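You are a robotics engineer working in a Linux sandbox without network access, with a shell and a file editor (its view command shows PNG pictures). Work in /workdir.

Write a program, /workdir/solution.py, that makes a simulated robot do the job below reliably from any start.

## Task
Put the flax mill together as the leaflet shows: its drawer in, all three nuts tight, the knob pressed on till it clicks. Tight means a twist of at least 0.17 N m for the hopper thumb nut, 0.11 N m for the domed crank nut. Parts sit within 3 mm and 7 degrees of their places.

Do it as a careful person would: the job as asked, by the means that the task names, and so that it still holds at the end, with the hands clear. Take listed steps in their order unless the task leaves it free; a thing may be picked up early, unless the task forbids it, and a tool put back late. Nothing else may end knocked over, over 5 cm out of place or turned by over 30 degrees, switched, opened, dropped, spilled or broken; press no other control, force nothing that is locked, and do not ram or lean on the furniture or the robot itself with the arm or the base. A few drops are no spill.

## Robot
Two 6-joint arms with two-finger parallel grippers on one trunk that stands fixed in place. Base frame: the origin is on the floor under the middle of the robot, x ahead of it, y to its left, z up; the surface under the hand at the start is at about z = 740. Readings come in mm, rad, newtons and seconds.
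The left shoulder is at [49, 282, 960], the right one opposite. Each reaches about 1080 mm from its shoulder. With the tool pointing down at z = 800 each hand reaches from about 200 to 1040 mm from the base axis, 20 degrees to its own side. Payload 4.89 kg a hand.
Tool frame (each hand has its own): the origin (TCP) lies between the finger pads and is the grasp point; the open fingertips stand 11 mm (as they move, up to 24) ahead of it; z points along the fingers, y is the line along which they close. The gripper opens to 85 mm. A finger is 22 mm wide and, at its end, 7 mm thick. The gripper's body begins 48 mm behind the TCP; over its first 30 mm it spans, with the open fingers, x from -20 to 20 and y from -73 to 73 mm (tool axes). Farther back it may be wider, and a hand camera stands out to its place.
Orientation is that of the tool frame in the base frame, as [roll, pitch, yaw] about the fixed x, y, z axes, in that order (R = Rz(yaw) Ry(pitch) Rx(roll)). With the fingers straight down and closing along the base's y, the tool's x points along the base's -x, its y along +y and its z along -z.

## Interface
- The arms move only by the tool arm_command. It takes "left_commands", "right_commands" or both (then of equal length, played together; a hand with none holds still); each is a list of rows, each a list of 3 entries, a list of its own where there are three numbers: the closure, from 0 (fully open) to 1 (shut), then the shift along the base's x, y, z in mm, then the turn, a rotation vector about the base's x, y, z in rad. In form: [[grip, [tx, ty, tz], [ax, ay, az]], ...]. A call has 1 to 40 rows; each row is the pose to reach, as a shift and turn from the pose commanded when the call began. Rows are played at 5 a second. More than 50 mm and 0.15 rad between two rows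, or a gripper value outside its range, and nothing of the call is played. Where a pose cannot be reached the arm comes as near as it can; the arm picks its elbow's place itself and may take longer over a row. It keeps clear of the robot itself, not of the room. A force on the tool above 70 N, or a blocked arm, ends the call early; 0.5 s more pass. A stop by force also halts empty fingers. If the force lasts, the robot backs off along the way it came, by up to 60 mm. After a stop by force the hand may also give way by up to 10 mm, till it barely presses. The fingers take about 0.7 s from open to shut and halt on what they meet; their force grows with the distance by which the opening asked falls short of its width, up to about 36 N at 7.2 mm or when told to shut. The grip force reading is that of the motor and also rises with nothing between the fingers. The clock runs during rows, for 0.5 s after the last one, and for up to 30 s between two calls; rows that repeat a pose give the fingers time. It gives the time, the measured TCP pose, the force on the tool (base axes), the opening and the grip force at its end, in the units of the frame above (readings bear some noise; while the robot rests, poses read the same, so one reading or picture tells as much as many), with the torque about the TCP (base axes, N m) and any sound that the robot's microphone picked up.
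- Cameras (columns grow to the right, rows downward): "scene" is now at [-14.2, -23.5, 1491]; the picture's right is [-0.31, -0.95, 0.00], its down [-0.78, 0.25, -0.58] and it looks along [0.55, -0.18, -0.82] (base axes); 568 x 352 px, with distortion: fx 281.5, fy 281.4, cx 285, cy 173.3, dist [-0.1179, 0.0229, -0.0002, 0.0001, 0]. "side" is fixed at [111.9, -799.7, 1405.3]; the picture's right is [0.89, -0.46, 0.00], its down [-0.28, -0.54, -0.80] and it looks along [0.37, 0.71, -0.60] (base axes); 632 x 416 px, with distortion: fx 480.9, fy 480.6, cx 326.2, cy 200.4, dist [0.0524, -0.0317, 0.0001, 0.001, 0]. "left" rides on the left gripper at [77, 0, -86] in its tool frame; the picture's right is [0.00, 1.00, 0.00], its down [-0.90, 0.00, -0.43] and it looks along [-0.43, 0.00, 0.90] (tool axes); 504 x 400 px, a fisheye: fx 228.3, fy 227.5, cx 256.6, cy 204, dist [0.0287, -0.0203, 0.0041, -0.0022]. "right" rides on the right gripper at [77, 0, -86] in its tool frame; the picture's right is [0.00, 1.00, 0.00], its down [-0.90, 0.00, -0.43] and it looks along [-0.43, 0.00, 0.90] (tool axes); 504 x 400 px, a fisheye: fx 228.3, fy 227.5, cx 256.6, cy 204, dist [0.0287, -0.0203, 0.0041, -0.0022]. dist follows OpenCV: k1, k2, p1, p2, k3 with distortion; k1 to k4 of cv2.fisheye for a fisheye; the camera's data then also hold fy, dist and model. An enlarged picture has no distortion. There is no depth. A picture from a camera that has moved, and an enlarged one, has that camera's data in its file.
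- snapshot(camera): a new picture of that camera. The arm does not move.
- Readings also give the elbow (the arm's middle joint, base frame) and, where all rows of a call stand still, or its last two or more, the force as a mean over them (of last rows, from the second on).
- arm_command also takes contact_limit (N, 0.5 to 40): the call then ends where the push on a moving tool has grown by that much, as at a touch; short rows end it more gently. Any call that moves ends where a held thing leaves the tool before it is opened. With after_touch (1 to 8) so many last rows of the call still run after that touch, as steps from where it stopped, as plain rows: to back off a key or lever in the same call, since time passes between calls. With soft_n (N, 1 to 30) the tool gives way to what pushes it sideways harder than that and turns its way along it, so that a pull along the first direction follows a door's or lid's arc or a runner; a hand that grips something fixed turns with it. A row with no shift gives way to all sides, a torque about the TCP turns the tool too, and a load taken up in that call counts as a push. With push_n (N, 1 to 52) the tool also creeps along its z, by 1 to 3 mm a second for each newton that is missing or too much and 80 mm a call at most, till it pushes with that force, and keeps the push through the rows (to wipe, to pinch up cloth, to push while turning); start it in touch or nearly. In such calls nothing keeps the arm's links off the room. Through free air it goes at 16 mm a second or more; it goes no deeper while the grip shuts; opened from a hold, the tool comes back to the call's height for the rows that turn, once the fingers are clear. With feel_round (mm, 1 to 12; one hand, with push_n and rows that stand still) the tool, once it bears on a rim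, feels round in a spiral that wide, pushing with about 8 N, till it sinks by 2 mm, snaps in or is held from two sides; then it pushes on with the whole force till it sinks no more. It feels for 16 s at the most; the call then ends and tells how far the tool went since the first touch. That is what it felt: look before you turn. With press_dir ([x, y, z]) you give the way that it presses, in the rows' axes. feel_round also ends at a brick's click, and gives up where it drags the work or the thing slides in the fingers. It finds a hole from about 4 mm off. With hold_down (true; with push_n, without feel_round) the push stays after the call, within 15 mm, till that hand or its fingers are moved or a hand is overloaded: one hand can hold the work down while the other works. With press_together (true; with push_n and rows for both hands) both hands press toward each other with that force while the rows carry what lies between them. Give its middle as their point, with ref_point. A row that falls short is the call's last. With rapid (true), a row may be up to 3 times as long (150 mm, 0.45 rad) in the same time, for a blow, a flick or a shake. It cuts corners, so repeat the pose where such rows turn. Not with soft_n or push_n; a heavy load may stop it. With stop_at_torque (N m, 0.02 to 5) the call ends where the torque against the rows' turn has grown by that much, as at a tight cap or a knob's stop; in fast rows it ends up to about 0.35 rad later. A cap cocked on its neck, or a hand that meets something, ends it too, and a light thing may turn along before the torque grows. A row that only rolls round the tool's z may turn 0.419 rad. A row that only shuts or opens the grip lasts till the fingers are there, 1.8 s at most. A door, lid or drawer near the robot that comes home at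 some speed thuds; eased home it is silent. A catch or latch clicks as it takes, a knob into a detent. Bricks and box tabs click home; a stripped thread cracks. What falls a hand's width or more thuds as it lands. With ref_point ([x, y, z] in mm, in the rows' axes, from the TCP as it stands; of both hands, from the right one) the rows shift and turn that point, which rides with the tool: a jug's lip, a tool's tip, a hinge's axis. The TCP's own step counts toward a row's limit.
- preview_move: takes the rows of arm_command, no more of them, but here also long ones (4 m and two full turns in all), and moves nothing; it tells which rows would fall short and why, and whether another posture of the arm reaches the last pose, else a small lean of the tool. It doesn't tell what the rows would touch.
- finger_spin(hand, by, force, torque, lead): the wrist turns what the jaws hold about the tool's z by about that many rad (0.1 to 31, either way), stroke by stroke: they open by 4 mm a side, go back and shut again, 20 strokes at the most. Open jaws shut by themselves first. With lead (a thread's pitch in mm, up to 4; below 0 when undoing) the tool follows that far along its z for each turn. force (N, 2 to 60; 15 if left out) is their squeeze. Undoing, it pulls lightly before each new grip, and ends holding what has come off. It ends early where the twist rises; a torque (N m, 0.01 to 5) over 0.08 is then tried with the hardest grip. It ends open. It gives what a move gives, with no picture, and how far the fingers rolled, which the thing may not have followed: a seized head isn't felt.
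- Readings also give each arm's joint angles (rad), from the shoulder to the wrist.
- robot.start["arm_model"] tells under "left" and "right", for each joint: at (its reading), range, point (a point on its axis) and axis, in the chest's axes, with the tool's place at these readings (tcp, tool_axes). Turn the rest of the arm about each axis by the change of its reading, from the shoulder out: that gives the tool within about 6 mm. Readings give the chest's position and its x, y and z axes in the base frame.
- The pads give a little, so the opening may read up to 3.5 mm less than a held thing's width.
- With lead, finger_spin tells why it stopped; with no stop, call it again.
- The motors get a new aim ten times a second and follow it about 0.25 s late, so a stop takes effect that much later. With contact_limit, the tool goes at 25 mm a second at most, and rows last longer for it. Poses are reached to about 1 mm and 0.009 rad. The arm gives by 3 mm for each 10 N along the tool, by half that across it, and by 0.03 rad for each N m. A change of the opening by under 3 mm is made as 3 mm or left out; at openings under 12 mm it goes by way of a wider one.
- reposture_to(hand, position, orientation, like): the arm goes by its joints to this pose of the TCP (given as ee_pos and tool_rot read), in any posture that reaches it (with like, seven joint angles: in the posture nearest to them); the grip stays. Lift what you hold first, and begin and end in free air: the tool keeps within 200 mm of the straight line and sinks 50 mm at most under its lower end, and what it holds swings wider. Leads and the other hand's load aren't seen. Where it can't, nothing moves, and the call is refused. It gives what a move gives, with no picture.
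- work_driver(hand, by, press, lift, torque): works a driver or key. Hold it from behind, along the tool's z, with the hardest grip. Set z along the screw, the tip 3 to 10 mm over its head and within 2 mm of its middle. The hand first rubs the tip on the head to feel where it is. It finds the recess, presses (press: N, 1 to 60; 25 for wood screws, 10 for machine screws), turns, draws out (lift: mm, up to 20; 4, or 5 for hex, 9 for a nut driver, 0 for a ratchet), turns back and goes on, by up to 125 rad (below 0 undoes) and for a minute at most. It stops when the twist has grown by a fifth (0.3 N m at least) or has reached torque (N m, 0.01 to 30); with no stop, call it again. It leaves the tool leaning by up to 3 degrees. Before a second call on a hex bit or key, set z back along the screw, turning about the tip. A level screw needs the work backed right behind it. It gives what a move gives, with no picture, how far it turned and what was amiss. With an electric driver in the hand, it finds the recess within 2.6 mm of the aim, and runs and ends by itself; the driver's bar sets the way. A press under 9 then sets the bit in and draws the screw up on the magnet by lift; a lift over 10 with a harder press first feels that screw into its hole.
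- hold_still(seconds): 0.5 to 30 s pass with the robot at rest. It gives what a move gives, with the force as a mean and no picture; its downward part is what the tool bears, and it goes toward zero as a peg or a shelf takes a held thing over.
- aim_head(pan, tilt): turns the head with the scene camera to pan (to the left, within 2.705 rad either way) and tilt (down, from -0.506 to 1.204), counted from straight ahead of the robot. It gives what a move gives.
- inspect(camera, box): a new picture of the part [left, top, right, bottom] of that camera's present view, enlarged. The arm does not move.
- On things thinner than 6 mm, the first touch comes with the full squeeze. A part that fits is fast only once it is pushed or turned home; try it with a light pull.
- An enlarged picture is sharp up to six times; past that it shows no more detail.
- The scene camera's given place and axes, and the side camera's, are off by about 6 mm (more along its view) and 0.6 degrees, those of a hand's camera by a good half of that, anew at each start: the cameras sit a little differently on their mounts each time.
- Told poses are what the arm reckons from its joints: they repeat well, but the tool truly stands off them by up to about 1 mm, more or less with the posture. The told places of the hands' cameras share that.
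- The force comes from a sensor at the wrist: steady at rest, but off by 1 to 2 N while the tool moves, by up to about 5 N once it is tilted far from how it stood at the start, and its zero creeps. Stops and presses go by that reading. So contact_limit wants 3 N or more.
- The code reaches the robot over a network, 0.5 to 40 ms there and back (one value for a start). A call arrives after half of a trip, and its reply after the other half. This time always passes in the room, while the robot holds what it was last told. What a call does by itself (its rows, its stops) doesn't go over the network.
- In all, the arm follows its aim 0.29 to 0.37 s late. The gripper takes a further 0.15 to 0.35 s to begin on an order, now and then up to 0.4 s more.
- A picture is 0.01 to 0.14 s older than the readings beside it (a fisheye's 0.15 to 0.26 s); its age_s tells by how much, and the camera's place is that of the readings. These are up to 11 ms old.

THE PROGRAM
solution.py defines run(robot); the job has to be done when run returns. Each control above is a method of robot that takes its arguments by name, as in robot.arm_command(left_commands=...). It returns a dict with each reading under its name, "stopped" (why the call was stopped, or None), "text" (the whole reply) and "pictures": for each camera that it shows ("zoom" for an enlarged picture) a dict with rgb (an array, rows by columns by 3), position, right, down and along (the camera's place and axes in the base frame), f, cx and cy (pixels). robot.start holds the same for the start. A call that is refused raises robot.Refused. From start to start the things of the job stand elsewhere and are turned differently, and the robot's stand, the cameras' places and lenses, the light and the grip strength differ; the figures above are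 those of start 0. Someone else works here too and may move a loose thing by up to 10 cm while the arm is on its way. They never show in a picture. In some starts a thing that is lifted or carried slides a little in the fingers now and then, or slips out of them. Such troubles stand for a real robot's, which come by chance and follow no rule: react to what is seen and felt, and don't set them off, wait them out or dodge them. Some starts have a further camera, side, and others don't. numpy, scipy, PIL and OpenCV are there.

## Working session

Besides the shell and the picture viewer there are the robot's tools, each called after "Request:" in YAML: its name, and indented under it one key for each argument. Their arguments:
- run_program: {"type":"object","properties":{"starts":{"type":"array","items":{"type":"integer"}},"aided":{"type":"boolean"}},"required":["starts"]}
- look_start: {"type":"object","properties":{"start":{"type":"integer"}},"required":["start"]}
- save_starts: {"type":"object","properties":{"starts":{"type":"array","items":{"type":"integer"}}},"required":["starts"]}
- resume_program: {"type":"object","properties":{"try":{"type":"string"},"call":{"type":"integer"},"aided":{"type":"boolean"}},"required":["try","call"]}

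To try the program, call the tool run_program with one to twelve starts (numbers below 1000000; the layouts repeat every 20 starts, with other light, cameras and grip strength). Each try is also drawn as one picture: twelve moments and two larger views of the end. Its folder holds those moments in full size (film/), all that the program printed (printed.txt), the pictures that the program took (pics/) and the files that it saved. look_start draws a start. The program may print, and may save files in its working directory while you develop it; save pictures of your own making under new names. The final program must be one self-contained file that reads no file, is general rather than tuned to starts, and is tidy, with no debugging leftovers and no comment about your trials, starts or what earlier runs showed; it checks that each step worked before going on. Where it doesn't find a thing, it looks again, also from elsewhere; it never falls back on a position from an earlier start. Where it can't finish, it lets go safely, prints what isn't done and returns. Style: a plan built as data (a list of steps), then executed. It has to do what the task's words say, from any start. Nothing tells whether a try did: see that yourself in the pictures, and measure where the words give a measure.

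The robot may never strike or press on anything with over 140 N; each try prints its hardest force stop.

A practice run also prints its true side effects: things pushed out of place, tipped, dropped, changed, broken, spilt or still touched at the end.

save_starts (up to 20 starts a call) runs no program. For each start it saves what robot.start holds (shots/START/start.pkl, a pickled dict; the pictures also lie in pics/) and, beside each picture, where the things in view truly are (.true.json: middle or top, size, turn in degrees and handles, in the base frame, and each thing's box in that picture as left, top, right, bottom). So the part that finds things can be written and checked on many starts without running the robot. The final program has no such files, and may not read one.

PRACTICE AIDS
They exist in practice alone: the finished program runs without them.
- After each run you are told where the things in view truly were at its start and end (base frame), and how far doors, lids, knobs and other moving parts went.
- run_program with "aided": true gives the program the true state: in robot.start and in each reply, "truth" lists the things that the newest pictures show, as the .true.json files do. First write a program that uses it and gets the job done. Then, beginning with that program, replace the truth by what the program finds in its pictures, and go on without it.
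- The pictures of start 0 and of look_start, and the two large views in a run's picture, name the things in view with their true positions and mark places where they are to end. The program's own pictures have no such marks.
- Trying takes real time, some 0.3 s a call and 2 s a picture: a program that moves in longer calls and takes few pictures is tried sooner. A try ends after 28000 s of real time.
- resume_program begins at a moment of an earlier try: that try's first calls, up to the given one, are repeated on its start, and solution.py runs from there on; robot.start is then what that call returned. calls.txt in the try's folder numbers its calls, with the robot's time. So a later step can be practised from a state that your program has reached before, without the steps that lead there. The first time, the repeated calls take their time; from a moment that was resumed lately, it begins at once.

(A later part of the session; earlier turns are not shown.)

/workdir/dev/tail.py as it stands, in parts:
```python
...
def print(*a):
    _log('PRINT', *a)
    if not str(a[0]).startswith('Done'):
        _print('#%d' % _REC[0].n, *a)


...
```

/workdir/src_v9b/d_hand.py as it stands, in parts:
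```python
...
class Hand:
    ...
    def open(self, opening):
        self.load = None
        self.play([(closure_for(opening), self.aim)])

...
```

```bash
cd /workdir; python3 - <<'E'
from PIL import Image
r='runs/045_start1008/'
names=['pics/088_zoom.png','pics/092_zoom.png','film/02_79s.png','film/03_116s.png','pics/141_zoom.png','pics/145_zoom.png']
ims=[Image.open(r+n).convert('RGB') for n in names]
print([i.size for i in ims])
W=640
out=Image.new('RGB',(3*W,2*W*3//4+160))
for k,i in enumerate(ims):
    i.thumbnail((W,560))
    out.paste(i,((k%3)*W,(k//3)*560))
out.save('/tmp/v1008.png')
E
sed -n 1,601p src/f_job.py | head -330
```

```text
[(504, 504), (504, 504), (640, 400), (640, 400), (504, 504), (504, 504)]


# ---------------------------------------------------------------- the assembly

@dataclass(frozen=True)
class Seat:
    """Where a part goes: its place in the body's frame, the part that takes it, how far above that
    place it may first touch, and the twists that may help it in. A kept part stays in the fingers."""
    place: tuple
    host: str
    lead: float
    twists: tuple = ()
    kept: bool = False


CRANK_HEIGHT, KNOB_ON_CRANK = 152.5, (CRANK_ARM, 0, 9.7)
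SEATS = {
    'ring': Seat((0, 0, 68), 'body', 12, twists=(0.07, -0.07)),
    'spindle': Seat((0, 0, 68), 'body', 22),
    'hopper': Seat((0, 0, 80), 'body', 92),
    'thumb nut': Seat((STUDS[0], 0, 92), 'body', 7, kept=True),
    'second thumb nut': Seat((STUDS[1], 0, 92), 'body', 7, kept=True),
    'bush': Seat((0, 0, 121), 'spindle', 51),
    'cover': Seat((0, 0, 132), 'bush', 40),
    'collar': Seat((0, 0, 142), 'spindle', 30),
    'crank': Seat((0, 0, CRANK_HEIGHT), 'spindle', 19.5, twists=(0.25, -0.25, 0.5, -0.5, 0.75)),
    'domed nut': Seat((0, 0, 168), 'spindle', 4, kept=True),
    'knob': Seat((CRANK_ARM, 0, 163), 'crank', 14.5, kept=True),
}
# How far a fitted part may stand turned, and its play along and about its own axes.
HOST_PLAY = {
    'spindle': (0, (0.3, 0.3, 0, 0.015, 0.015, 0.03)),
    'bush': (0, (1, 1, 0, 0, 0, 0)),
    'crank': (0.35, (0.4, 0.4, 0.3, 0.02, 0.02, 0.1)),
}
# The drawer in the body's frame: about to enter its slot, and all the way in.
MOUTH, HOME = shift(y=-144, z=12.8), shift(y=-52, z=12)
# The crank is loose on its square: how far it hangs down when bare, under its nut, and when pressed.
DROOP_BARE, DROOP_HELD, DROOP_PRESSED = 0.22, 0.06, 0.18


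class Job(Bench):

    def __init__(self, robot):
        super().__init__(robot)
        self.drawer, self.crank, self.knob = (self.things[name] for name in ('drawer', 'crank', 'knob'))
        self.turner = None

    def get_bearings(self):
        """Finds the body, calibrates both cameras on it, tells its front from its back, finds the rest."""
        self.body.frame = None
        views = self.overlook(self.INNER)
        if not self.find_mill(views):
            raise Trouble('the body is not to be seen')
        front, back = sum(self.set_up_camera(hand) for hand in self.hands)
        if abs(front - back) < 0.1:
            raise Trouble('the slot is not to be seen')
        self.body.frame = self.body.frame @ turn(z=pi * (back > front))
        self.look_round(views)

    def taker(self, thing, *places):
        return self.turner if self.turner and thing.kind == 'domed nut' else self.hand_for(*places)

    def fetch(self, thing, goal, merit):
        """Picks a thing up with a hand that also reaches the goal; gives that hand."""
        for _ in range(8):
            if thing.frame is None:
                raise Trouble(f'the {thing.kind} is not to be seen')
            hand = self.taker(thing, thing.middle, goal)
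            if thing.fallen or max(hand.strain(thing.middle), hand.strain(goal)) > hand.REACH:
                self.move_aside(thing)
            elif self.pick(self.use(hand), thing, lambda hold: merit(hand, hold)):
                return hand
        raise Trouble(f'the {thing.kind} could not be picked up')

    def nearest_hand(self, thing):
        return self.use(min(self.hands, key=lambda hand: apart(hand.tool, thing.frame)))

    def take_hold(self, thing):
        """Has a hand hold the body or a part that is on it; gives that hand."""
        for hand in self.hands:
            if hand.load is thing:
                return hand
        hand = self.use(self.taker(thing, thing.middle))
        grasp = self.grasp_for(hand, thing)
        if not grasp:
            raise Trouble(f'there is no room for the fingers at the {thing.kind}')
        tool, opening = grasp
        offside = inv(thing.frame) @ tool
        self.travel(hand, self.above(hand, tool) @ shift(-35), opening)
        self.sight_mill(hand)
        hand.move(self.above(hand, thing.frame @ offside), shift(z=25) @ thing.frame @ offside)
        self.grab(hand, thing, thing.frame @ offside)
        return hand

    # ---- the drawer

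    def setback(self):
        """How far the body has to go backward for the drawer to come in past the leaflet."""
        for back in range(0, 181, 5):
            frame = self.body.frame @ shift(y=back)
            past_leaflet = clearance([(LANE, frame)], self.leaflet_bodies()) > (12 if back else 5)
            if past_leaflet and apply(frame, [0, -133, 0])[0] > 240:
                return back
        raise Trouble('there is no room for the drawer in front of the body')

    def keep_clear(self):
        """The room that loose things must stay out of: the drawer's way in, and the body's way back."""
        if self.drawer.fitted:
            return []
        back = self.setback()
        frames = [self.body.frame @ shift(y=y) for y in np.linspace(0, back, 3)]
        return [(LANE, frames[-1])] + [(self.body.shape, frame) for frame in frames if back]

    def make_room(self):
        for _ in range(20):
            room = self.keep_clear()
            in_the_way = [t for t in self.loose() if t.frame is not None
                          and clearance([(t.shape, t.frame)], room[t is self.drawer:]) < 6]
            if in_the_way:
                self.move_aside(max(in_the_way, key=lambda t: t.top))
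            elif self.setback():
                self.draw_body_back()
            else:
                return
        raise Trouble('the way to the slot stays blocked')

    def draw_body_back(self):
        """Takes the body by the wall of its pocket and slides it backward."""
        hand = self.take_hold(self.body)
        hand.move(self.body.frame @ shift(y=self.setback()) @ inv(hand.hold), contact_limit=25)
        self.release(hand, 8)
        self.body.settle()
        hand.move(self.above(hand, hand.aim), rest=2)
        self.sight_mill(hand)

    def drawer_out(self):
        """How far the drawer stands out of its home."""
        return -(inv(self.body.frame @ HOME) @ self.drawer.frame)[1, 3]

    def start_drawer(self):
        def merit(hand, hold):
            tool = self.body.frame @ shift(y=-4) @ MOUTH @ inv(hold)
            fits = hand.can_work_at(tool) and clearance(gripper(tool, 70), self.bodies(self.drawer)) > 4
            return 6 * (hold[0, 1] < 0) if fits else -np.inf

        def before_slot(x, y, z):
            return self.body.frame @ shift(x, y, z) @ MOUTH @ inv(hand.hold)

        self.make_room()
        hand = self.fetch(self.drawer, (self.body.frame @ MOUTH)[:3, 3], merit)
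        self.inspect_host(hand, self.body, self.body.frame @ shift(y=-4) @ MOUTH)
        self.travel(hand, before_slot(0, -7, 75), rest=0)
        if hand.move(before_slot(0, -7, 0), contact_limit=4, rest=2):
            raise Trouble('something lies in front of the slot')
        for x, z in ((0, 0), (0, 1.2), (0, -1), (1.2, 0), (-1.2, 0), (0, 2.4)):
            self.sight_load(hand)
            hand.move(before_slot(x, -3, z), before_slot(x, 56, z), contact_limit=6)
            if self.drawer_out() < 47:
                self.release(hand, 14)
                self.drawer.frame, self.drawer.fitted = self.body.frame @ shift(y=-self.drawer_out()) @ HOME, True
                return
            hand.move(before_slot(x, -7, z), rest=2)
        raise Trouble('the drawer does not go into the slot')

    def push_drawer_home(self):
        """Pushes on the drawer's brass pull with shut fingers."""
        def pusher(out, yaw):
            return self.body.frame @ HOME @ pose([0, -out - 39, 12 + fingertip(0)], yaw) @ DOWN

        def merit(yaw):
            tool = pusher(start, yaw)
            return 9 * hand.can_turn_to(tool) + clearance(gripper(tool, 0), self.bodies(), 5) + yaw / 6

        hand, start = self.nearest_hand(self.drawer), self.drawer_out() + 7
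        yaw = max((-pi / 2, pi / 2), key=merit)
        self.travel(hand, self.above(hand, pusher(start, yaw)), rest=0)
        hand.open(0)
        hand.move(shift(z=25) @ pusher(start, yaw))
        if hand.move(pusher(start, yaw), contact_limit=5):
            raise Trouble('something lies in front of the drawer')
        hand.move(pusher(-3, yaw), contact_limit=5)
        out = max((inv(self.body.frame) @ (pusher(0, yaw) - hand.tool))[1, 3], 0)
        self.drawer.frame = self.body.frame @ shift(y=-out) @ HOME
        hand.move(pusher(out + 5, yaw), self.above(hand, pusher(out + 28, yaw)), rest=2)
        hand.open(60)
        view = self.sight_mill(hand)
        self.drawer.frame = match([view], self.drawer.shape, self.drawer.frame, 6, 0, self.bodies(self.drawer))[1]
        if self.drawer_out() > 1.8:
            raise Trouble('the drawer is not home yet')
        self.drawer.frame = self.body.frame @ HOME

    # ---- parts that go on from above

    def inspect_host(self, hand, host, seat):
        """Brings the load over its seat, a little to one side, and measures the mill and the host."""
        def outlook(offset):
            tool = hover @ shift(*offset)
            eye, gap = (tool @ LENS)[:3, 3], clearance(hand.bodies(tool), self.bodies())
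            if gap < 8 or not hand.can_turn_to(tool) or hand.strain(wrist_point(tool)) > most:
                return -1
            points = apply(host.frame, host.shape.edges(apply(inv(host.frame), eye))[0][:, 0])
            seen = visible(points, eye, hand.hiders(tool) + self.bodies())
            return np.sqrt(seen @ (1 + 3 * (points[:, 2] > host.top - 12))) * (1 - norm(offset) / 400)

        hover = self.above(hand, seat @ inv(hand.hold))
        most = max(hand.REACH, hand.strain(wrist_point(hover)))
        offsets = product((-150, -80, -35, 0, 30), (0, 50, -50, 110, -110))
        self.travel(hand, hover @ shift(*max(offsets, key=outlook)))
        view, shape = self.sight_mill(hand), host.shape
        if host is self.body:
            self.mill_is_at(refine([view], shape, host.frame, (1, 1, 0, 0, 0, 0.02), FINE, self.bodies(host)))
        else:
            swing, play = HOST_PLAY[host.kind]
            view = hand.look(apply(host.frame, [*shape.middle[:2], shape.high[2] - 10]), shape.radius + 10)
            frame = match([view], shape, host.frame, 1.5, swing, self.bodies(host), pivot=(0, 0, 0))[1]
            host.frame = refine([view], shape, frame, play, FINE, self.bodies(host))

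    def seats(self, thing, seat):
        """The upright poses in which a part may sit on its seat."""
        host, period = self.things[seat.host], thing.shape.period
        place = apply(self.body.frame, seat.place)
        if thing is self.knob:
            place = apply(host.frame, [CRANK_ARM, 0, host.shape.high[2]]) - [0, 0, seat.lead]
        elif host is not self.body:
            place[:2] = apply(host.frame, [0, 0, host.shape.high[2]])[:2]
        if thing is self.crank:
            return [pose(place, self.crank_bearing() + wrap(yaw_of(host.frame) - self.crank_bearing(), pi / 2))]
        first = self.crank_bearing() if thing.kind == 'spindle' else yaw_of(self.body.frame)
        return [pose(place, first + yaw) for yaw in np.arange(0, 2 * pi - 0.01, period or pi / 12)]

    def put_on(self, name):
        def rating(hand, hold, frame):
            tool = frame @ inv(hold)
            if not hand.can_turn_to(tool):
                return -np.inf
            gap = clearance(gripper(tool, GRIPS[thing.kind].width + 10), self.bodies(thing, host), 6)
            return gap - 0.5 * abs(hand.wrist(tool) - (hand.wrist(hand.tool) if hand.load else 0))

        def merit(hand, hold):
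            return max(rating(hand, hold, frame) for frame in self.seats(thing, seat)) if thing.shape.period else 0

        thing, seat = self.things[name], SEATS[name]
        host, first = self.things[seat.host], self.seats(thing, seat)[0]
        if thing.fallen and self.is_seated(self.use(self.hand_for(first[:3, 3])), thing, first):
            return
        hand = self.fetch(thing, first[:3, 3], merit)
        if thing.kind in NUTS:
            start = self.stroke(hand, thing, first)[0] - 0.15
            goal = min(self.seats(thing, seat), key=lambda frame: abs(hand.wrist(frame @ inv(hand.hold)) - start))
        else:
            goal = max(self.seats(thing, seat), key=lambda frame: rating(hand, hand.hold, frame))
        for _ in range(3):
            self.inspect_host(hand, host, goal)
            goal = min(self.seats(thing, seat), key=lambda frame: abs(wrap(yaw_of(frame) - yaw_of(goal))))
            if self.lower(hand, goal, seat):
                thing.fitted = True
                return seat.kept or self.leave(hand, pose(goal[:3, 3], yaw_of(thing.frame)))
        raise Trouble(f'the {name} does not go down to its place')

    def lower(self, hand, goal, seat):
        """Lowers the load onto its seat, feeling for it if need be; tells whether it got all the way down.

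        A load that seems to stop at a wrong height but does not lift off again is on its seat all the same."""
        def tool(z, yaw=0.0):
            return shift(z=z) @ goal @ turn(z=yaw) @ inv(hand.hold)

        def height():
            return (hand.load.frame - goal)[2, 3]

        hand.move(tool(max(height() - 2, seat.lead + 9)), tool(seat.lead + 9), rest=6)
        hand.tare = hand.force
        self.sight_load(hand)
        hand.move(tool(seat.lead + 3), tool(-3), contact_limit=5)
        for yaw in seat.twists:
            if height() > 2:
                hand.move(shift(z=2) @ hand.aim, tool(height() + 2, yaw))
                hand.move(tool(-3, yaw), contact_limit=5)
        if height() > 2:
            hand.move(hand.aim, rest=2, push_n=6, feel_round=3)
            hand.rise(-height() - 3, contact_limit=5)
        error, is_nut = height(), hand.load.kind in NUTS
        if (abs(error) if is_nut else error) > 2 and hand.feels_caught(1.2 if is_nut else 6):
            hand.hold = inv(hand.tool) @ shift(z=-error) @ hand.load.frame
            hand.move(tool(-3), contact_limit=5)
        return height() < 2

    def leave(self, hand, frame):
        """Lets go of a part that is on its seat, and makes sure that it stays there."""
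        thing = hand.load
        self.release(hand)
        if not self.is_seated(hand, thing, frame):
            raise Trouble(f'the {thing.kind} is not to be seen in its place')

    def is_seated(self, hand, thing, frame):
        """Looks for a part in a pose on the mill, from two sides if need be; notes it as fitted if it is there."""
        elsewhere, eyes = None if thing.fitted else thing.frame, []
        thing.frame = self.crank_pose(yaw_of(frame), DROOP_BARE) if thing is self.crank else frame
        for _ in range(2):
            self.travel(hand, self.vantage(hand, thing, eyes))
            view = hand.look(thing.middle, max(thing.shape.radius, thing.shape.high[2] * 0.35) + 10)
            score, seen = match([view], thing.shape, thing.frame, 2.5, 0.25, self.bodies(thing), pivot=(0, 0, 0))
            thing.fitted, thing.fallen = score > FOUND, score <= FOUND
            if thing.fitted:
                thing.frame = self.crank_pose(yaw_of(seen), DROOP_BARE) if thing is self.crank else frame
                return True
            eyes.append(view.eye)
        thing.frame = elsewhere
        return False

    # ---- nuts

    def crank_bearing(self):
        """Where the crank is to point: at the hand that will hold it while the other turns the domed nut."""
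        def bearing(turner):
            x, y = self.other(turner).base - self.body.middle[:2]
            return np.arctan2(y, x)

        def strain(turner):
            nut = self.things['domed nut']
            to_nut = 0 if nut.frame is None else min(turner.strain(nut.middle), turner.REACH)
            return max(self.other(turner).strain(wrist_point(self.fork(bearing(turner)))),
                       turner.strain(self.body.middle), to_nut)

        self.turner = self.turner or min(self.hands, key=strain)
        return bearing(self.turner)

    def crank_pose(self, yaw, droop):
        hub = pose(apply(self.body.frame, [0, 0, CRANK_HEIGHT]), yaw)
        return hub @ shift(11.5) @ turn(y=droop) @ shift(-11.5)
```

View /tmp/v1008.png

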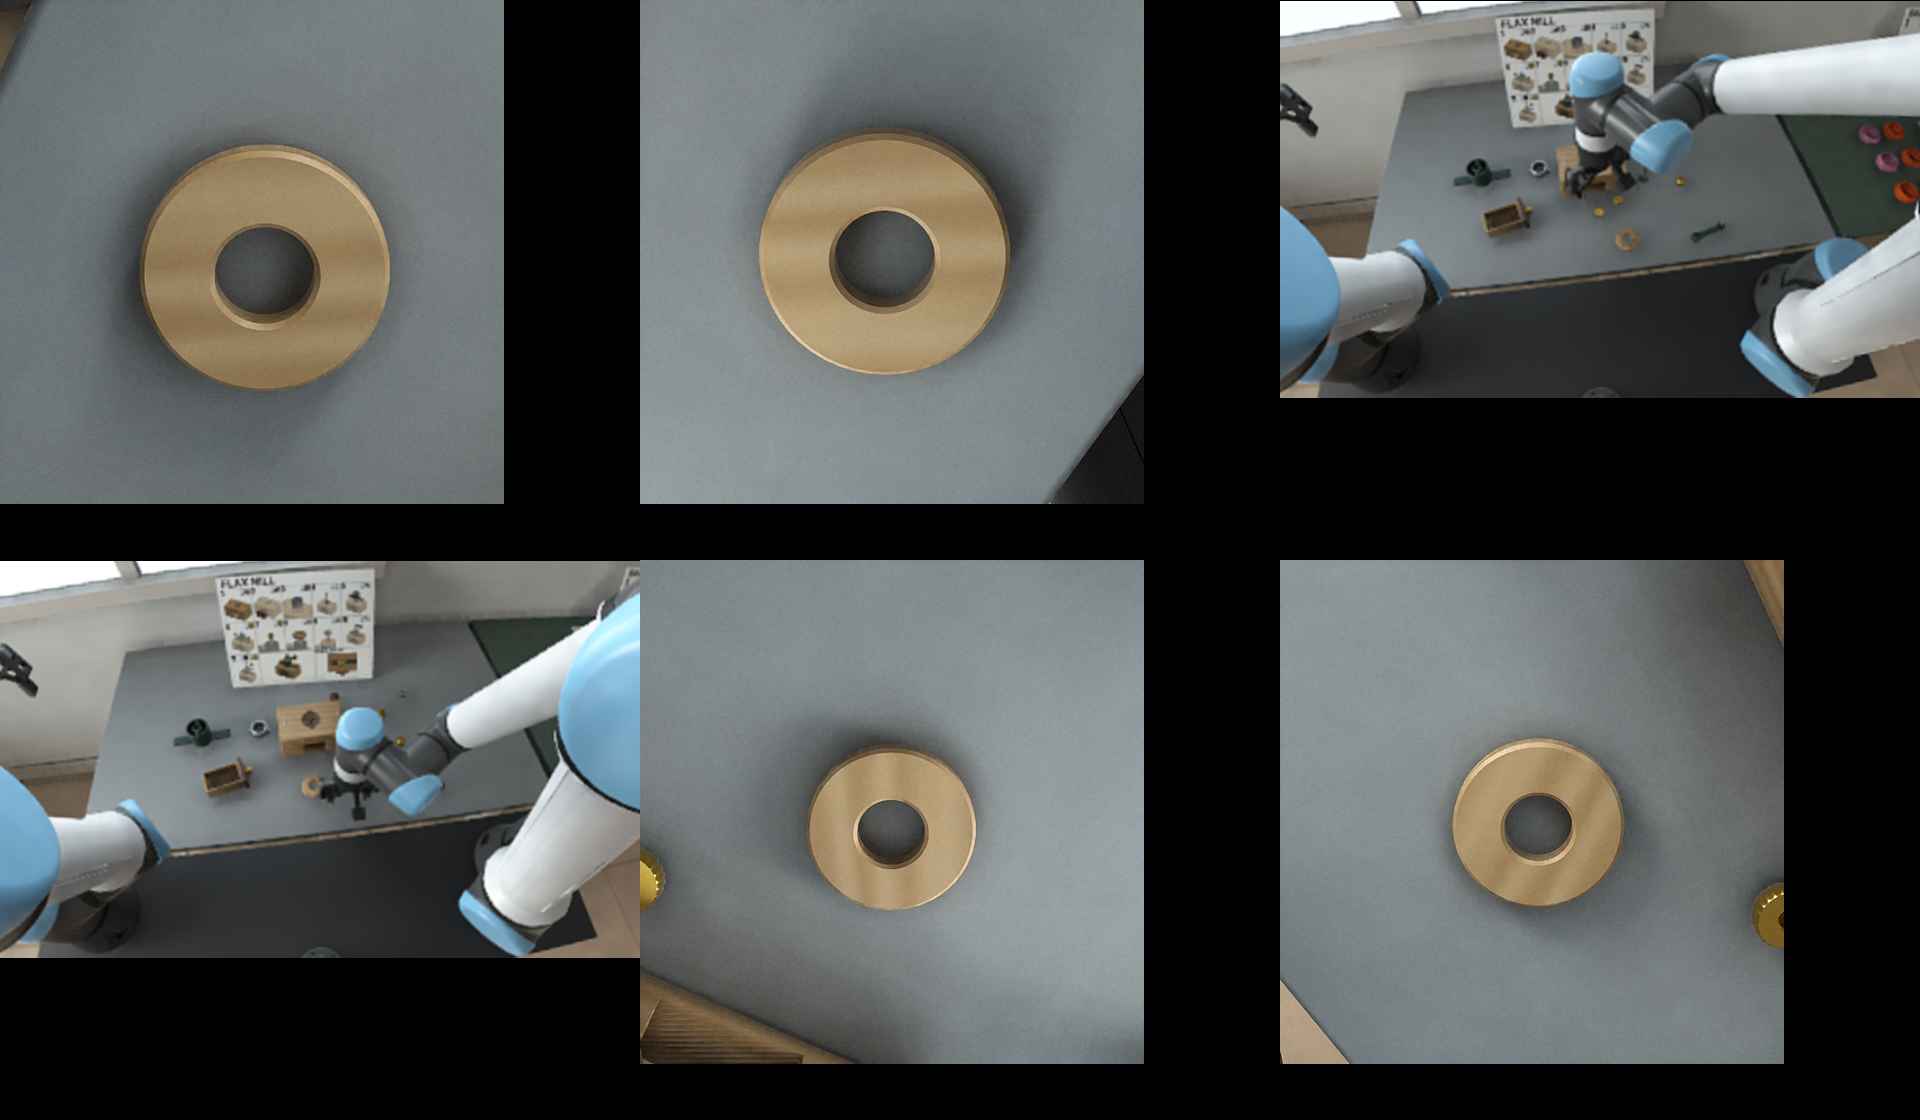

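```bash
cd /workdir; cp solution.py /workdir/dev/solution_final_33a7.py; cat > solution.py <<'E'
def run(robot):
    print(robot.start['text'][:1500])
E
```

```text
(no output)
```

Request:
resume_program:
  try: "045_start1008"
  call: 85

```text
start 1008: the program ran to its end; ended at 116 s after 0 calls; force stops 1, the hardest at 70 N; side effects: none; picture: runs/046_start1008/film.png
truly, at the start (base frame, mm): mill body middle [461.0, -45.0, 789.0], turned -88.0 degrees; burr ring middle [497.0, 94.0, 751.0], turned 173.0 degrees; burr spindle middle [437.0, -182.0, 792.0], turned 161.0 degrees; mill hopper middle [497.0, 253.0, 766.0], turned 93.0 degrees; flanged bush middle [505.0, -246.0, 751.0], turned -16.0 degrees; hopper cover middle [269.0, -111.0, 744.0], turned -143.0 degrees; spacer collar middle [577.0, -327.0, 745.0], turned 50.0 degrees; mill crank middle [261.0, -312.0, 752.0], turned -75.0 degrees; meal drawer middle [356.0, 173.0, 761.0], turned 14.0 degrees; hopper thumb nut middle [374.0, -104.0, 747.0], turned -52.0 degrees; hopper thumb nut middle [345.0, -51.0, 747.0], turned 34.0 degrees; domed crank nut middle [412.0, -278.0, 749.0], turned -1.0 degrees; crank knob middle [573.0, -122.0, 756.0], turned 153.0 degrees; leaflet middle [753.0, -45.0, 873.0], turned -92.0 degrees
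truly, at the end (base frame, mm): mill body middle [461.0, -45.0, 789.0], turned -88.0 degrees; burr ring middle [497.0, 94.0, 751.0], turned 173.0 degrees; burr spindle middle [437.0, -182.0, 792.0], turned 161.0 degrees; mill hopper middle [497.0, 253.0, 766.0], turned 93.0 degrees; flanged bush middle [505.0, -246.0, 751.0], turned -16.0 degrees; hopper cover middle [314.0, -33.0, 744.0], turned -143.0 degrees; spacer collar middle [577.0, -327.0, 745.0], turned 50.0 degrees; mill crank middle [261.0, -312.0, 752.0], turned -75.0 degrees; meal drawer middle [356.0, 173.0, 761.0], turned 14.0 degrees; hopper thumb nut middle [374.0, -104.0, 747.0], turned -52.0 degrees; hopper thumb nut middle [339.0, -199.0, 747.0], turned -57.0 degrees; domed crank nut middle [412.0, -278.0, 749.0], turned -1.0 degrees; crank knob middle [573.0, -122.0, 756.0], turned 153.0 degrees
clock: 115.8
left_ee_pos: [399.8, 500.1, 1089.8]
left_tool_rot: [-3.14, -0.003, 3.141]
left_ft_force: [-0.1, 0.2, -1.0]
left_mean force: [-0.19, 0.14, -0.49]
left_torque: [-0.03, 0.02, 0.04]
left_opening: 85.1
left_grasp_force: 0.1
left_joint angles: [-0.623, -0.407, 0.0, 2.023, 1.613, 1.573, -0.625]
left_elbow: [-72.1, 315.9, 1350.0]
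right_ee_pos: [268.7, -110.6, 763.8]
right_tool_rot: [-3.141, -0.002, 3.142]
right_ft_force: [-0.1, 0.5, 0.3]
right_mean force: [-0.09, 0.23, 0.55]
right_torque: [-0.07, -0.02, -0.01]
right_opening: 72.5
right_grasp_force: 0.0
right_joint angles: [0.609, 0.253, 0.0, 2.519, 2.77, 1.571, 0.611]
right_elbow: [142.9, -352.9, 1370.9]
right joints allow a turn about the tool's z of: [2.443, -3.665]
chest position: [-0.0, -0.0, 959.9]
chest axes: [[1.0, 0.0, 0.0], [0.0, 1.0, 0.0], [0.0, 0.0, 1.0]]
head pan, tilt: [-0.127, 1.037]
stops so far: 1, the hardest at 70 N
```

Request:
resume_program:
  try: "045_start1008"
  call: 84

```text
start 1008: the program ran to its end; ended at 114 s after 0 calls; force stops 1, the hardest at 70 N; side effects: none; picture: runs/047_start1008/film.png
truly, at the start (base frame, mm): mill body middle [461.0, -45.0, 789.0], turned -88.0 degrees; burr ring middle [497.0, 94.0, 751.0], turned 173.0 degrees; burr spindle middle [437.0, -182.0, 792.0], turned 161.0 degrees; mill hopper middle [497.0, 253.0, 766.0], turned 93.0 degrees; flanged bush middle [505.0, -246.0, 751.0], turned -16.0 degrees; hopper cover middle [269.0, -111.0, 744.0], turned -143.0 degrees; spacer collar middle [577.0, -327.0, 745.0], turned 50.0 degrees; mill crank middle [261.0, -312.0, 752.0], turned -75.0 degrees; meal drawer middle [356.0, 173.0, 761.0], turned 14.0 degrees; hopper thumb nut middle [374.0, -104.0, 747.0], turned -52.0 degrees; hopper thumb nut middle [345.0, -51.0, 747.0], turned 34.0 degrees; domed crank nut middle [412.0, -278.0, 749.0], turned -1.0 degrees; crank knob middle [573.0, -122.0, 756.0], turned 153.0 degrees; leaflet middle [753.0, -45.0, 873.0], turned -92.0 degrees
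truly, at the end (base frame, mm): mill body middle [461.0, -45.0, 789.0], turned -88.0 degrees; burr ring middle [497.0, 94.0, 751.0], turned 173.0 degrees; burr spindle middle [437.0, -182.0, 792.0], turned 161.0 degrees; mill hopper middle [497.0, 253.0, 766.0], turned 93.0 degrees; flanged bush middle [505.0, -246.0, 751.0], turned -16.0 degrees; hopper cover middle [314.0, -33.0, 744.0], turned -143.0 degrees; spacer collar middle [577.0, -327.0, 745.0], turned 50.0 degrees; mill crank middle [261.0, -312.0, 752.0], turned -75.0 degrees; meal drawer middle [356.0, 173.0, 761.0], turned 14.0 degrees; hopper thumb nut middle [374.0, -104.0, 747.0], turned -52.0 degrees; hopper thumb nut middle [339.0, -199.0, 747.0], turned -57.0 degrees; domed crank nut middle [412.0, -278.0, 749.0], turned -1.0 degrees; crank knob middle [573.0, -122.0, 756.0], turned 153.0 degrees
clock: 114.2
left_ee_pos: [399.8, 500.1, 1089.8]
left_tool_rot: [-3.14, -0.003, 3.141]
left_ft_force: [-0.3, 0.1, -0.5]
left_mean force: [0.01, 0.29, -0.21]
left_torque: [-0.03, -0.02, 0.04]
left_opening: 85.1
left_grasp_force: 0.1
left_joint angles: [-0.625, -0.407, 0.0, 2.023, 1.613, 1.573, -0.625]
left_elbow: [-72.1, 315.9, 1350.0]
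right_ee_pos: [268.8, -110.4, 763.9]
right_tool_rot: [-3.141, -0.002, 3.142]
right_ft_force: [-0.3, 0.2, 2.2]
right_mean force: [-1.63, -0.27, 6.87]
right_torque: [-0.03, -0.03, -0.02]
right_opening: 0.0
right_grasp_force: 25.8
right_joint angles: [0.609, 0.253, 0.0, 2.517, 2.77, 1.571, 0.611]
right_elbow: [142.9, -352.9, 1370.9]
right joints allow a turn about the tool's z of: [2.443, -3.665]
chest position: [-0.0, -0.0, 959.9]
chest axes: [[1.0, 0.0, 0.0], [0.0, 1.0, 0.0], [0.0, 0.0, 1.0]]
head pan, tilt: [-0.127, 1.037]
stops so far: 1, the hardest at 70 N
stopped in row 1 (right hand): the force on the tool passed its limit at 70 N (the readings are from after the stop); the commanded pose is now the measured one
```

Request:
resume_program:
  try: "045_start1008"
  call: 83

```text
start 1008: the program ran to its end; ended at 112 s after 0 calls; force stops 0; side effects: none; picture: runs/048_start1008/film.png
truly, at the start (base frame, mm): mill body middle [461.0, -45.0, 789.0], turned -88.0 degrees; burr ring middle [497.0, 94.0, 751.0], turned 173.0 degrees; burr spindle middle [437.0, -182.0, 792.0], turned 161.0 degrees; mill hopper middle [497.0, 253.0, 766.0], turned 93.0 degrees; flanged bush middle [505.0, -246.0, 751.0], turned -16.0 degrees; hopper cover middle [269.0, -111.0, 744.0], turned -143.0 degrees; spacer collar middle [577.0, -327.0, 745.0], turned 50.0 degrees; mill crank middle [261.0, -312.0, 752.0], turned -75.0 degrees; meal drawer middle [356.0, 173.0, 761.0], turned 14.0 degrees; hopper thumb nut middle [374.0, -104.0, 747.0], turned -52.0 degrees; hopper thumb nut middle [345.0, -51.0, 747.0], turned 34.0 degrees; domed crank nut middle [412.0, -278.0, 749.0], turned -1.0 degrees; crank knob middle [573.0, -122.0, 756.0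], turned 153.0 degrees; leaflet middle [753.0, -45.0, 873.0], turned -92.0 degrees
truly, at the end (base frame, mm): mill body middle [461.0, -45.0, 789.0], turned -88.0 degrees; burr ring middle [497.0, 94.0, 751.0], turned 173.0 degrees; burr spindle middle [437.0, -182.0, 792.0], turned 161.0 degrees; mill hopper middle [497.0, 253.0, 766.0], turned 93.0 degrees; flanged bush middle [505.0, -246.0, 751.0], turned -16.0 degrees; hopper cover middle [314.0, -33.0, 744.0], turned -143.0 degrees; spacer collar middle [577.0, -327.0, 745.0], turned 50.0 degrees; mill crank middle [261.0, -312.0, 752.0], turned -75.0 degrees; meal drawer middle [356.0, 173.0, 761.0], turned 14.0 degrees; hopper thumb nut middle [374.0, -104.0, 747.0], turned -52.0 degrees; hopper thumb nut middle [339.0, -199.0, 747.0], turned -57.0 degrees; domed crank nut middle [412.0, -278.0, 749.0], turned -1.0 degrees; crank knob middle [573.0, -122.0, 756.0], turned 153.0 degrees
clock: 112.3
left_ee_pos: [399.8, 500.1, 1089.9]
left_tool_rot: [-3.14, -0.003, 3.141]
left_ft_force: [-0.1, 0.4, -0.4]
left_mean force: [0.09, 0.3, -0.23]
left_torque: [-0.09, -0.01, 0.03]
left_opening: 85.1
left_grasp_force: 0.1
left_joint angles: [-0.623, -0.407, 0.0, 2.023, 1.613, 1.573, -0.625]
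left_elbow: [-72.1, 315.9, 1350.0]
right_ee_pos: [269.3, -110.7, 761.0]
right_tool_rot: [-3.141, -0.002, 3.142]
right_ft_force: [-0.1, 0.3, 0.3]
right_mean force: [-0.1, 0.35, 0.22]
right_torque: [-0.03, 0.0, 0.0]
right_opening: 72.0
right_grasp_force: 0.0
right_joint angles: [0.609, 0.264, 0.0, 2.519, 2.782, 1.571, 0.609]
right_elbow: [146.9, -350.9, 1369.9]
right joints allow a turn about the tool's z of: [2.443, -3.665]
chest position: [-0.0, -0.0, 959.9]
chest axes: [[1.0, 0.0, 0.0], [0.0, 1.0, 0.0], [0.0, 0.0, 1.0]]
head pan, tilt: [-0.127, 1.037]
```

```bash
cd /workdir; cp dev/solution_final_33a7.py solution.py; md5sum solution.py; sed -n 330,601p src/f_job.py
```

```text
33a7fd34be5a311ed0d3c4e4703bc224  solution.py
        return hub @ shift(11.5) @ turn(y=droop) @ shift(-11.5)

    def fork(self, yaw):
        """The tool pose at which open fingers stand on both sides of the end of a crank at a bearing."""
        return self.crank_pose(yaw, 0) @ pose([66, 0, -6.5], pi) @ DOWN @ turn(y=-0.68) @ shift(z=-23)

    def stroke(self, hand, nut, frame):
        """The wrist angles from which and to which a hand can turn a nut clockwise without touching."""
        grip = GRIPS[nut.kind]
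        tool = shift(*frame[:3, 3]) @ shift(z=-Screwing.DEPTH) @ grip.tools()[0]
        if nut.kind == 'domed nut':
            others = gripper(self.fork(yaw_of(self.crank.frame)), 36) + self.bodies(*self.fitted())
        else:
            others = self.bodies(nut, self.body)
        wrists = np.arange(-hand.WRIST_RANGE + 0.1, hand.WRIST_RANGE - 0.05, 0.06)
        free = [clearance(gripper(turn_about(tool, w - hand.wrist(tool)), grip.width + 8), others, 4) > 1.5
                for w in wrists]
        bounds = np.flatnonzero(np.diff(np.r_[0, free, 0])).reshape(-1, 2)
        first, last = max(bounds, key=lambda b: b[1] - b[0], default=(0, 0))
        if last - first < 12:
            raise Trouble(f'there is no room to turn the {nut.kind}')
        return wrists[last - 1], wrists[first]

    def hold_nut(self, name):
        """Has a hand hold a nut on its thread, starting it anew if it has come off; gives that hand."""
        if not self.things[name].fitted:
            self.put_on(name)
        return self.take_hold(self.things[name])

    def tighten(self, name, twist):
        hand, nut = self.hold_nut(name), self.things[name]
        Screwing(hand, nut, *self.stroke(hand, nut, nut.frame)).run(twist)

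    def tighten_on_crank(self, name, twist):
        """Tightens a nut on the spindle while the other hand keeps the crank from going round."""
        blocker, fork = self.other(self.hold_nut(name)), self.fork(yaw_of(self.crank.frame))
        self.travel(blocker, fork @ shift(z=-70), 36, rest=0)
        try:
            if blocker.move(fork, contact_limit=6):
                raise Trouble('the fingers do not get round the crank')
            self.tighten(name, twist)
        finally:
            blocker.move(fork @ shift(z=-70), contact_limit=15)
        self.crank.frame = self.crank_pose(yaw_of(self.crank.frame), DROOP_HELD)

    # ---- the knob

    def crank_is_at(self, bearing):
        """Notes how far the crank, with the knob on its pin, stands turned from the body's length."""
        yaw = yaw_of(self.body.frame) + bearing
        self.crank.frame = self.crank_pose(yaw, DROOP_HELD)
        self.knob.frame = self.crank.frame @ pose(KNOB_ON_CRANK, yaw_of(self.knob.frame) - yaw)

    def swing_crank(self):
        """Leads the crank round by its knob till it lies along the body."""
        def bearing():
            x, y, _ = apply(inv(self.body.frame), self.knob.frame[:3, 3])
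            return np.arctan2(y, x)

        hand, rows = self.take_hold(self.knob), []
        for angle in np.linspace(bearing(), 0, int(abs(bearing()) / 0.12) + 2):
            self.crank_is_at(angle)
            rows.append((hand.closure, self.knob.frame @ inv(hand.hold)))
        hand.play(rows + rows[-1:], contact_limit=10)
        self.release(hand)
        self.crank_is_at(bearing())
        if abs(bearing()) > 0.05:
            raise Trouble('the crank does not follow')

    def press_on(self, thing, axis, most, enough=lambda: False):
        """Presses on a part with shut fingers, a little more each time up to a force, and eases off.

        The fingers give way to whatever does not push along the axis."""
        hand = self.nearest_hand(thing)
        top = apply(thing.frame, [0, 0, thing.shape.high[2]])
        tool = pose(top + [0, 0, fingertip(0)], yaw_of(hand.tool)) @ DOWN
        self.travel(hand, shift(z=16) @ tool, rest=0)
        hand.open(0)
        hand.tare = hand.force
        if not hand.move(shift(z=-14) @ tool, contact_limit=3):
            raise Trouble(f'the fingers do not meet the {thing.kind}')
        for _ in range(30):
            push = hand.force - hand.tare
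            if not enough() and push[2] < most:
                aside = np.clip(Hand.GIVE * (push - push @ axis * axis)[:2], -0.6, 0.6)
                hand.move(shift(*aside, -1.5) @ hand.aim, contact_limit=30)
        hand.play([(hand.closure, shift(z=z) @ hand.aim) for z in np.cumsum(np.linspace(0.4, 1.6, 22))])

    def holds_fast(self, thing):
        hand = self.take_hold(thing)
        tool, fast = hand.aim, hand.feels_caught(1.4)
        hand.move(tool, contact_limit=5)
        self.release(hand)
        return fast

    def press_knob(self):
        def clicked():
            return any(sound in hand.heard for hand in self.hands for sound in ('snap', 'click'))

        if not clicked():
            self.press_on(self.knob, self.crank_pose(yaw_of(self.crank.frame), DROOP_PRESSED)[:3, 2], 40, clicked)
        if not (clicked() or self.holds_fast(self.knob)):
            raise Trouble('the knob did not click')

    def level_crank(self):
        """A press on the knob leaves the crank hanging low; a light one on the nut brings it back up."""
        self.press_on(self.things['domed nut'], self.body.frame[:3, 2], 7)

    # ---- ending and beginning again

    def finish(self):
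        hand = self.nearest_hand(self.knob)
        hand.move(self.above(hand, hand.aim), rest=2)
        self.sight_mill(hand)
        self.park(hand)

    def let_go(self):
        """Opens fingers that are shut on the mill or on something stuck, lifts the hands, puts loads down."""
        for hand in self.hands:
            clamped = hand.opening > 3 and hand.closure > closure_for(hand.opening - 3)
            if hand.load.fitted if hand.load else clamped:
                self.release(hand)
            if hand.load and hand.move(self.above(hand, hand.aim), contact_limit=8):
                hand.load.fallen = True
                self.release(hand)
            hand.move(self.above(hand, hand.aim), contact_limit=30)
            self.come_up(hand)
        for hand in self.hands:
            if hand.load:
                hand.load.fallen = True
                self.put_down(self.use(hand))

    def start_afresh(self, attempt):
        """Frees the hands and looks where everything is now, the more thoroughly the later the attempt."""
        self.let_go()
        if attempt % 3 == 0:
            for thing in self.loose():
                thing.frame = None
        if self.body.frame is not None:
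            self.look_round(self.overlook(self.INNER + self.OUTER * (attempt > 1)))

    def withdraw(self):
        for action in (self.let_go, *(partial(self.park, hand) for hand in self.hands)):
            with suppress(Trouble, self.refusal):
                action()


class Screwing:
    """Turns a nut down its thread, stroke by stroke, between two angles of the wrist."""

    PITCH, DEPTH, MOST_TURNS = 1.0, 6.0, 10

    def __init__(self, hand, nut, start, end):
        self.hand, self.nut, self.start, self.end = hand, nut, start, end
        self.width = GRIPS[nut.kind].width
        self.shut, self.open = closure_for(self.width - 8), closure_for(self.width + 7.5)
        self.turns, self.no_twist = 0.0, 0.0

    def left(self, tool):
        return self.hand.wrist(tool) - self.end

    def roll(self, rows, closure, angle):
        """Adds rows that turn the hand clockwise by an angle; shut fingers follow the thread down."""
        n = int(abs(angle) / Hand.ROW_ROLL) + 1
        turns = angle / (2 * pi) * (closure != self.open)
        sink = turns * self.PITCH * ((self.nut.frame - rows[-1][1] @ self.hand.hold)[2, 3] < self.DEPTH)
        for _ in range(n):
            rows.append((closure, rows[-1][1] @ shift(z=sink / n) @ turn(z=angle / n)))
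        self.turns += turns

    def regrip(self, rows):
        rows.append((self.open, rows[-1][1]))
        self.roll(rows, self.open, self.hand.wrist(rows[-1][1]) - self.start)
        rows.append((self.shut, rows[-1][1]))

    def catch_thread(self):
        """Makes the first stroke about the nut's axis, and then brings the hand onto that axis."""
        hand, axis = self.hand, self.hand.hold[:3, 3]
        hand.move(shift(z=-0.3) @ turn_about(hand.aim, -np.clip(self.left(hand.aim), 0, 2), axis), stop_at_torque=0.12)
        hand.open(self.width + 7.5)
        hand.move(shift(*(apply(hand.aim, axis) - hand.aim[:3, 3])[:2]) @ hand.aim, rest=3)
        self.no_twist = hand.torque[2]

    def spin(self):
        """Makes a few quick strokes; tells whether the twist rose."""
        hand = self.hand
        rows = [(self.open, shift(*np.clip(Hand.GIVE * hand.force[:2], -1, 1)) @ hand.aim)]
        while len(rows) + 2 * (self.start - self.end) / Hand.ROW_ROLL + 4 < Hand.ROWS or len(rows) == 1:
            self.regrip(rows)
            self.roll(rows, self.shut, self.left(rows[-1][1]))
        return hand.play(rows, stop_at_torque=0.11)

    def pull_tight(self, twist):
        """Goes on in short steps, feeling the twist after each; tells whether the nut is tight.

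        It aims well above the twist wanted; a little above will do where the fingers slip before that."""
        hand, felt = self.hand, [0.0]
        while len(felt) < (30 if max(felt) > 0.1 else 9):
            rows = [(1.0, hand.aim)]
            if len(felt) == 1 or self.left(hand.aim) < 0.1:
                self.regrip(rows)
                del rows[0]
            self.roll(rows, 1.0, 0.05 if felt[-1] > twist - 0.08 else 0.1)
            hand.play(rows)
            felt.append(hand.torque[2] - self.no_twist)
            if sum(f > twist + 0.05 for f in felt) == 2:
                return True
        return sum(f > twist + 0.015 for f in felt) >= 3

    def run(self, twist):
        self.catch_thread()
        while not ((self.spin() or self.turns > self.MOST_TURNS) and self.pull_tight(twist)):
            if self.hand.opening < self.width - 4:
                self.nut.lose()
                raise Trouble(f'the {self.nut.kind} has come off')
            if self.turns > self.MOST_TURNS + 2 or 'crack' in self.hand.heard:
                raise Trouble(f'the {self.nut.kind} does not get tight')
        self.hand.open(self.width + 9)
        self.nut.frame = shift(z=-self.DEPTH) @ self.nut.frame


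# ---------------------------------------------------------------- the plan

@dataclass(frozen=True)
class Step:
    what: str
    action: object
    details: tuple = ()


PLAN = [
    Step('find the parts', Job.get_bearings),
    Step('start the drawer in its slot', Job.start_drawer),
    Step('push the drawer home', Job.push_drawer_home),
    Step('seat the burr ring', Job.put_on, ('ring',)),
    Step('stand the spindle in the ring', Job.put_on, ('spindle',)),
    Step('put the hopper on', Job.put_on, ('hopper',)),
    Step('start the first thumb nut', Job.put_on, ('thumb nut',)),
    Step('tighten the first thumb nut', Job.tighten, ('thumb nut', 0.17)),
    Step('start the second thumb nut', Job.put_on, ('second thumb nut',)),
    Step('tighten the second thumb nut', Job.tighten, ('second thumb nut', 0.17)),
    Step('put the flanged bush in', Job.put_on, ('bush',)),
    Step('put the cover on', Job.put_on, ('cover',)),
    Step('put the spacer collar on', Job.put_on, ('collar',)),
    Step('put the crank on', Job.put_on, ('crank',)),
    Step('start the domed nut', Job.put_on, ('domed nut',)),
    Step('tighten the domed nut', Job.tighten_on_crank, ('domed nut', 0.11)),
    Step('set the knob on its pin', Job.put_on, ('knob',)),
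    Step('swing the crank to where the leaflet shows it', Job.swing_crank),
    Step('press the knob till it clicks', Job.press_knob),
    Step('level the crank', Job.level_crank),
    Step('take the hands away', Job.finish),
]
ATTEMPTS = 9


def run(robot):
    job = Job(robot)
    for k, step in enumerate(PLAN):
        for attempt in range(ATTEMPTS):
            try:
                if attempt:
                    job.start_afresh(attempt)
                step.action(job, *step.details)
                print(f'Done: {step.what}.')
                break
            except (Trouble, robot.Refused) as trouble:
                print(f'Trying to {step.what}: {trouble}.')
        else:
            job.withdraw()
            print('Not done: ' + '; '.join(s.what for s in PLAN[k:]) + '.')
            return
```

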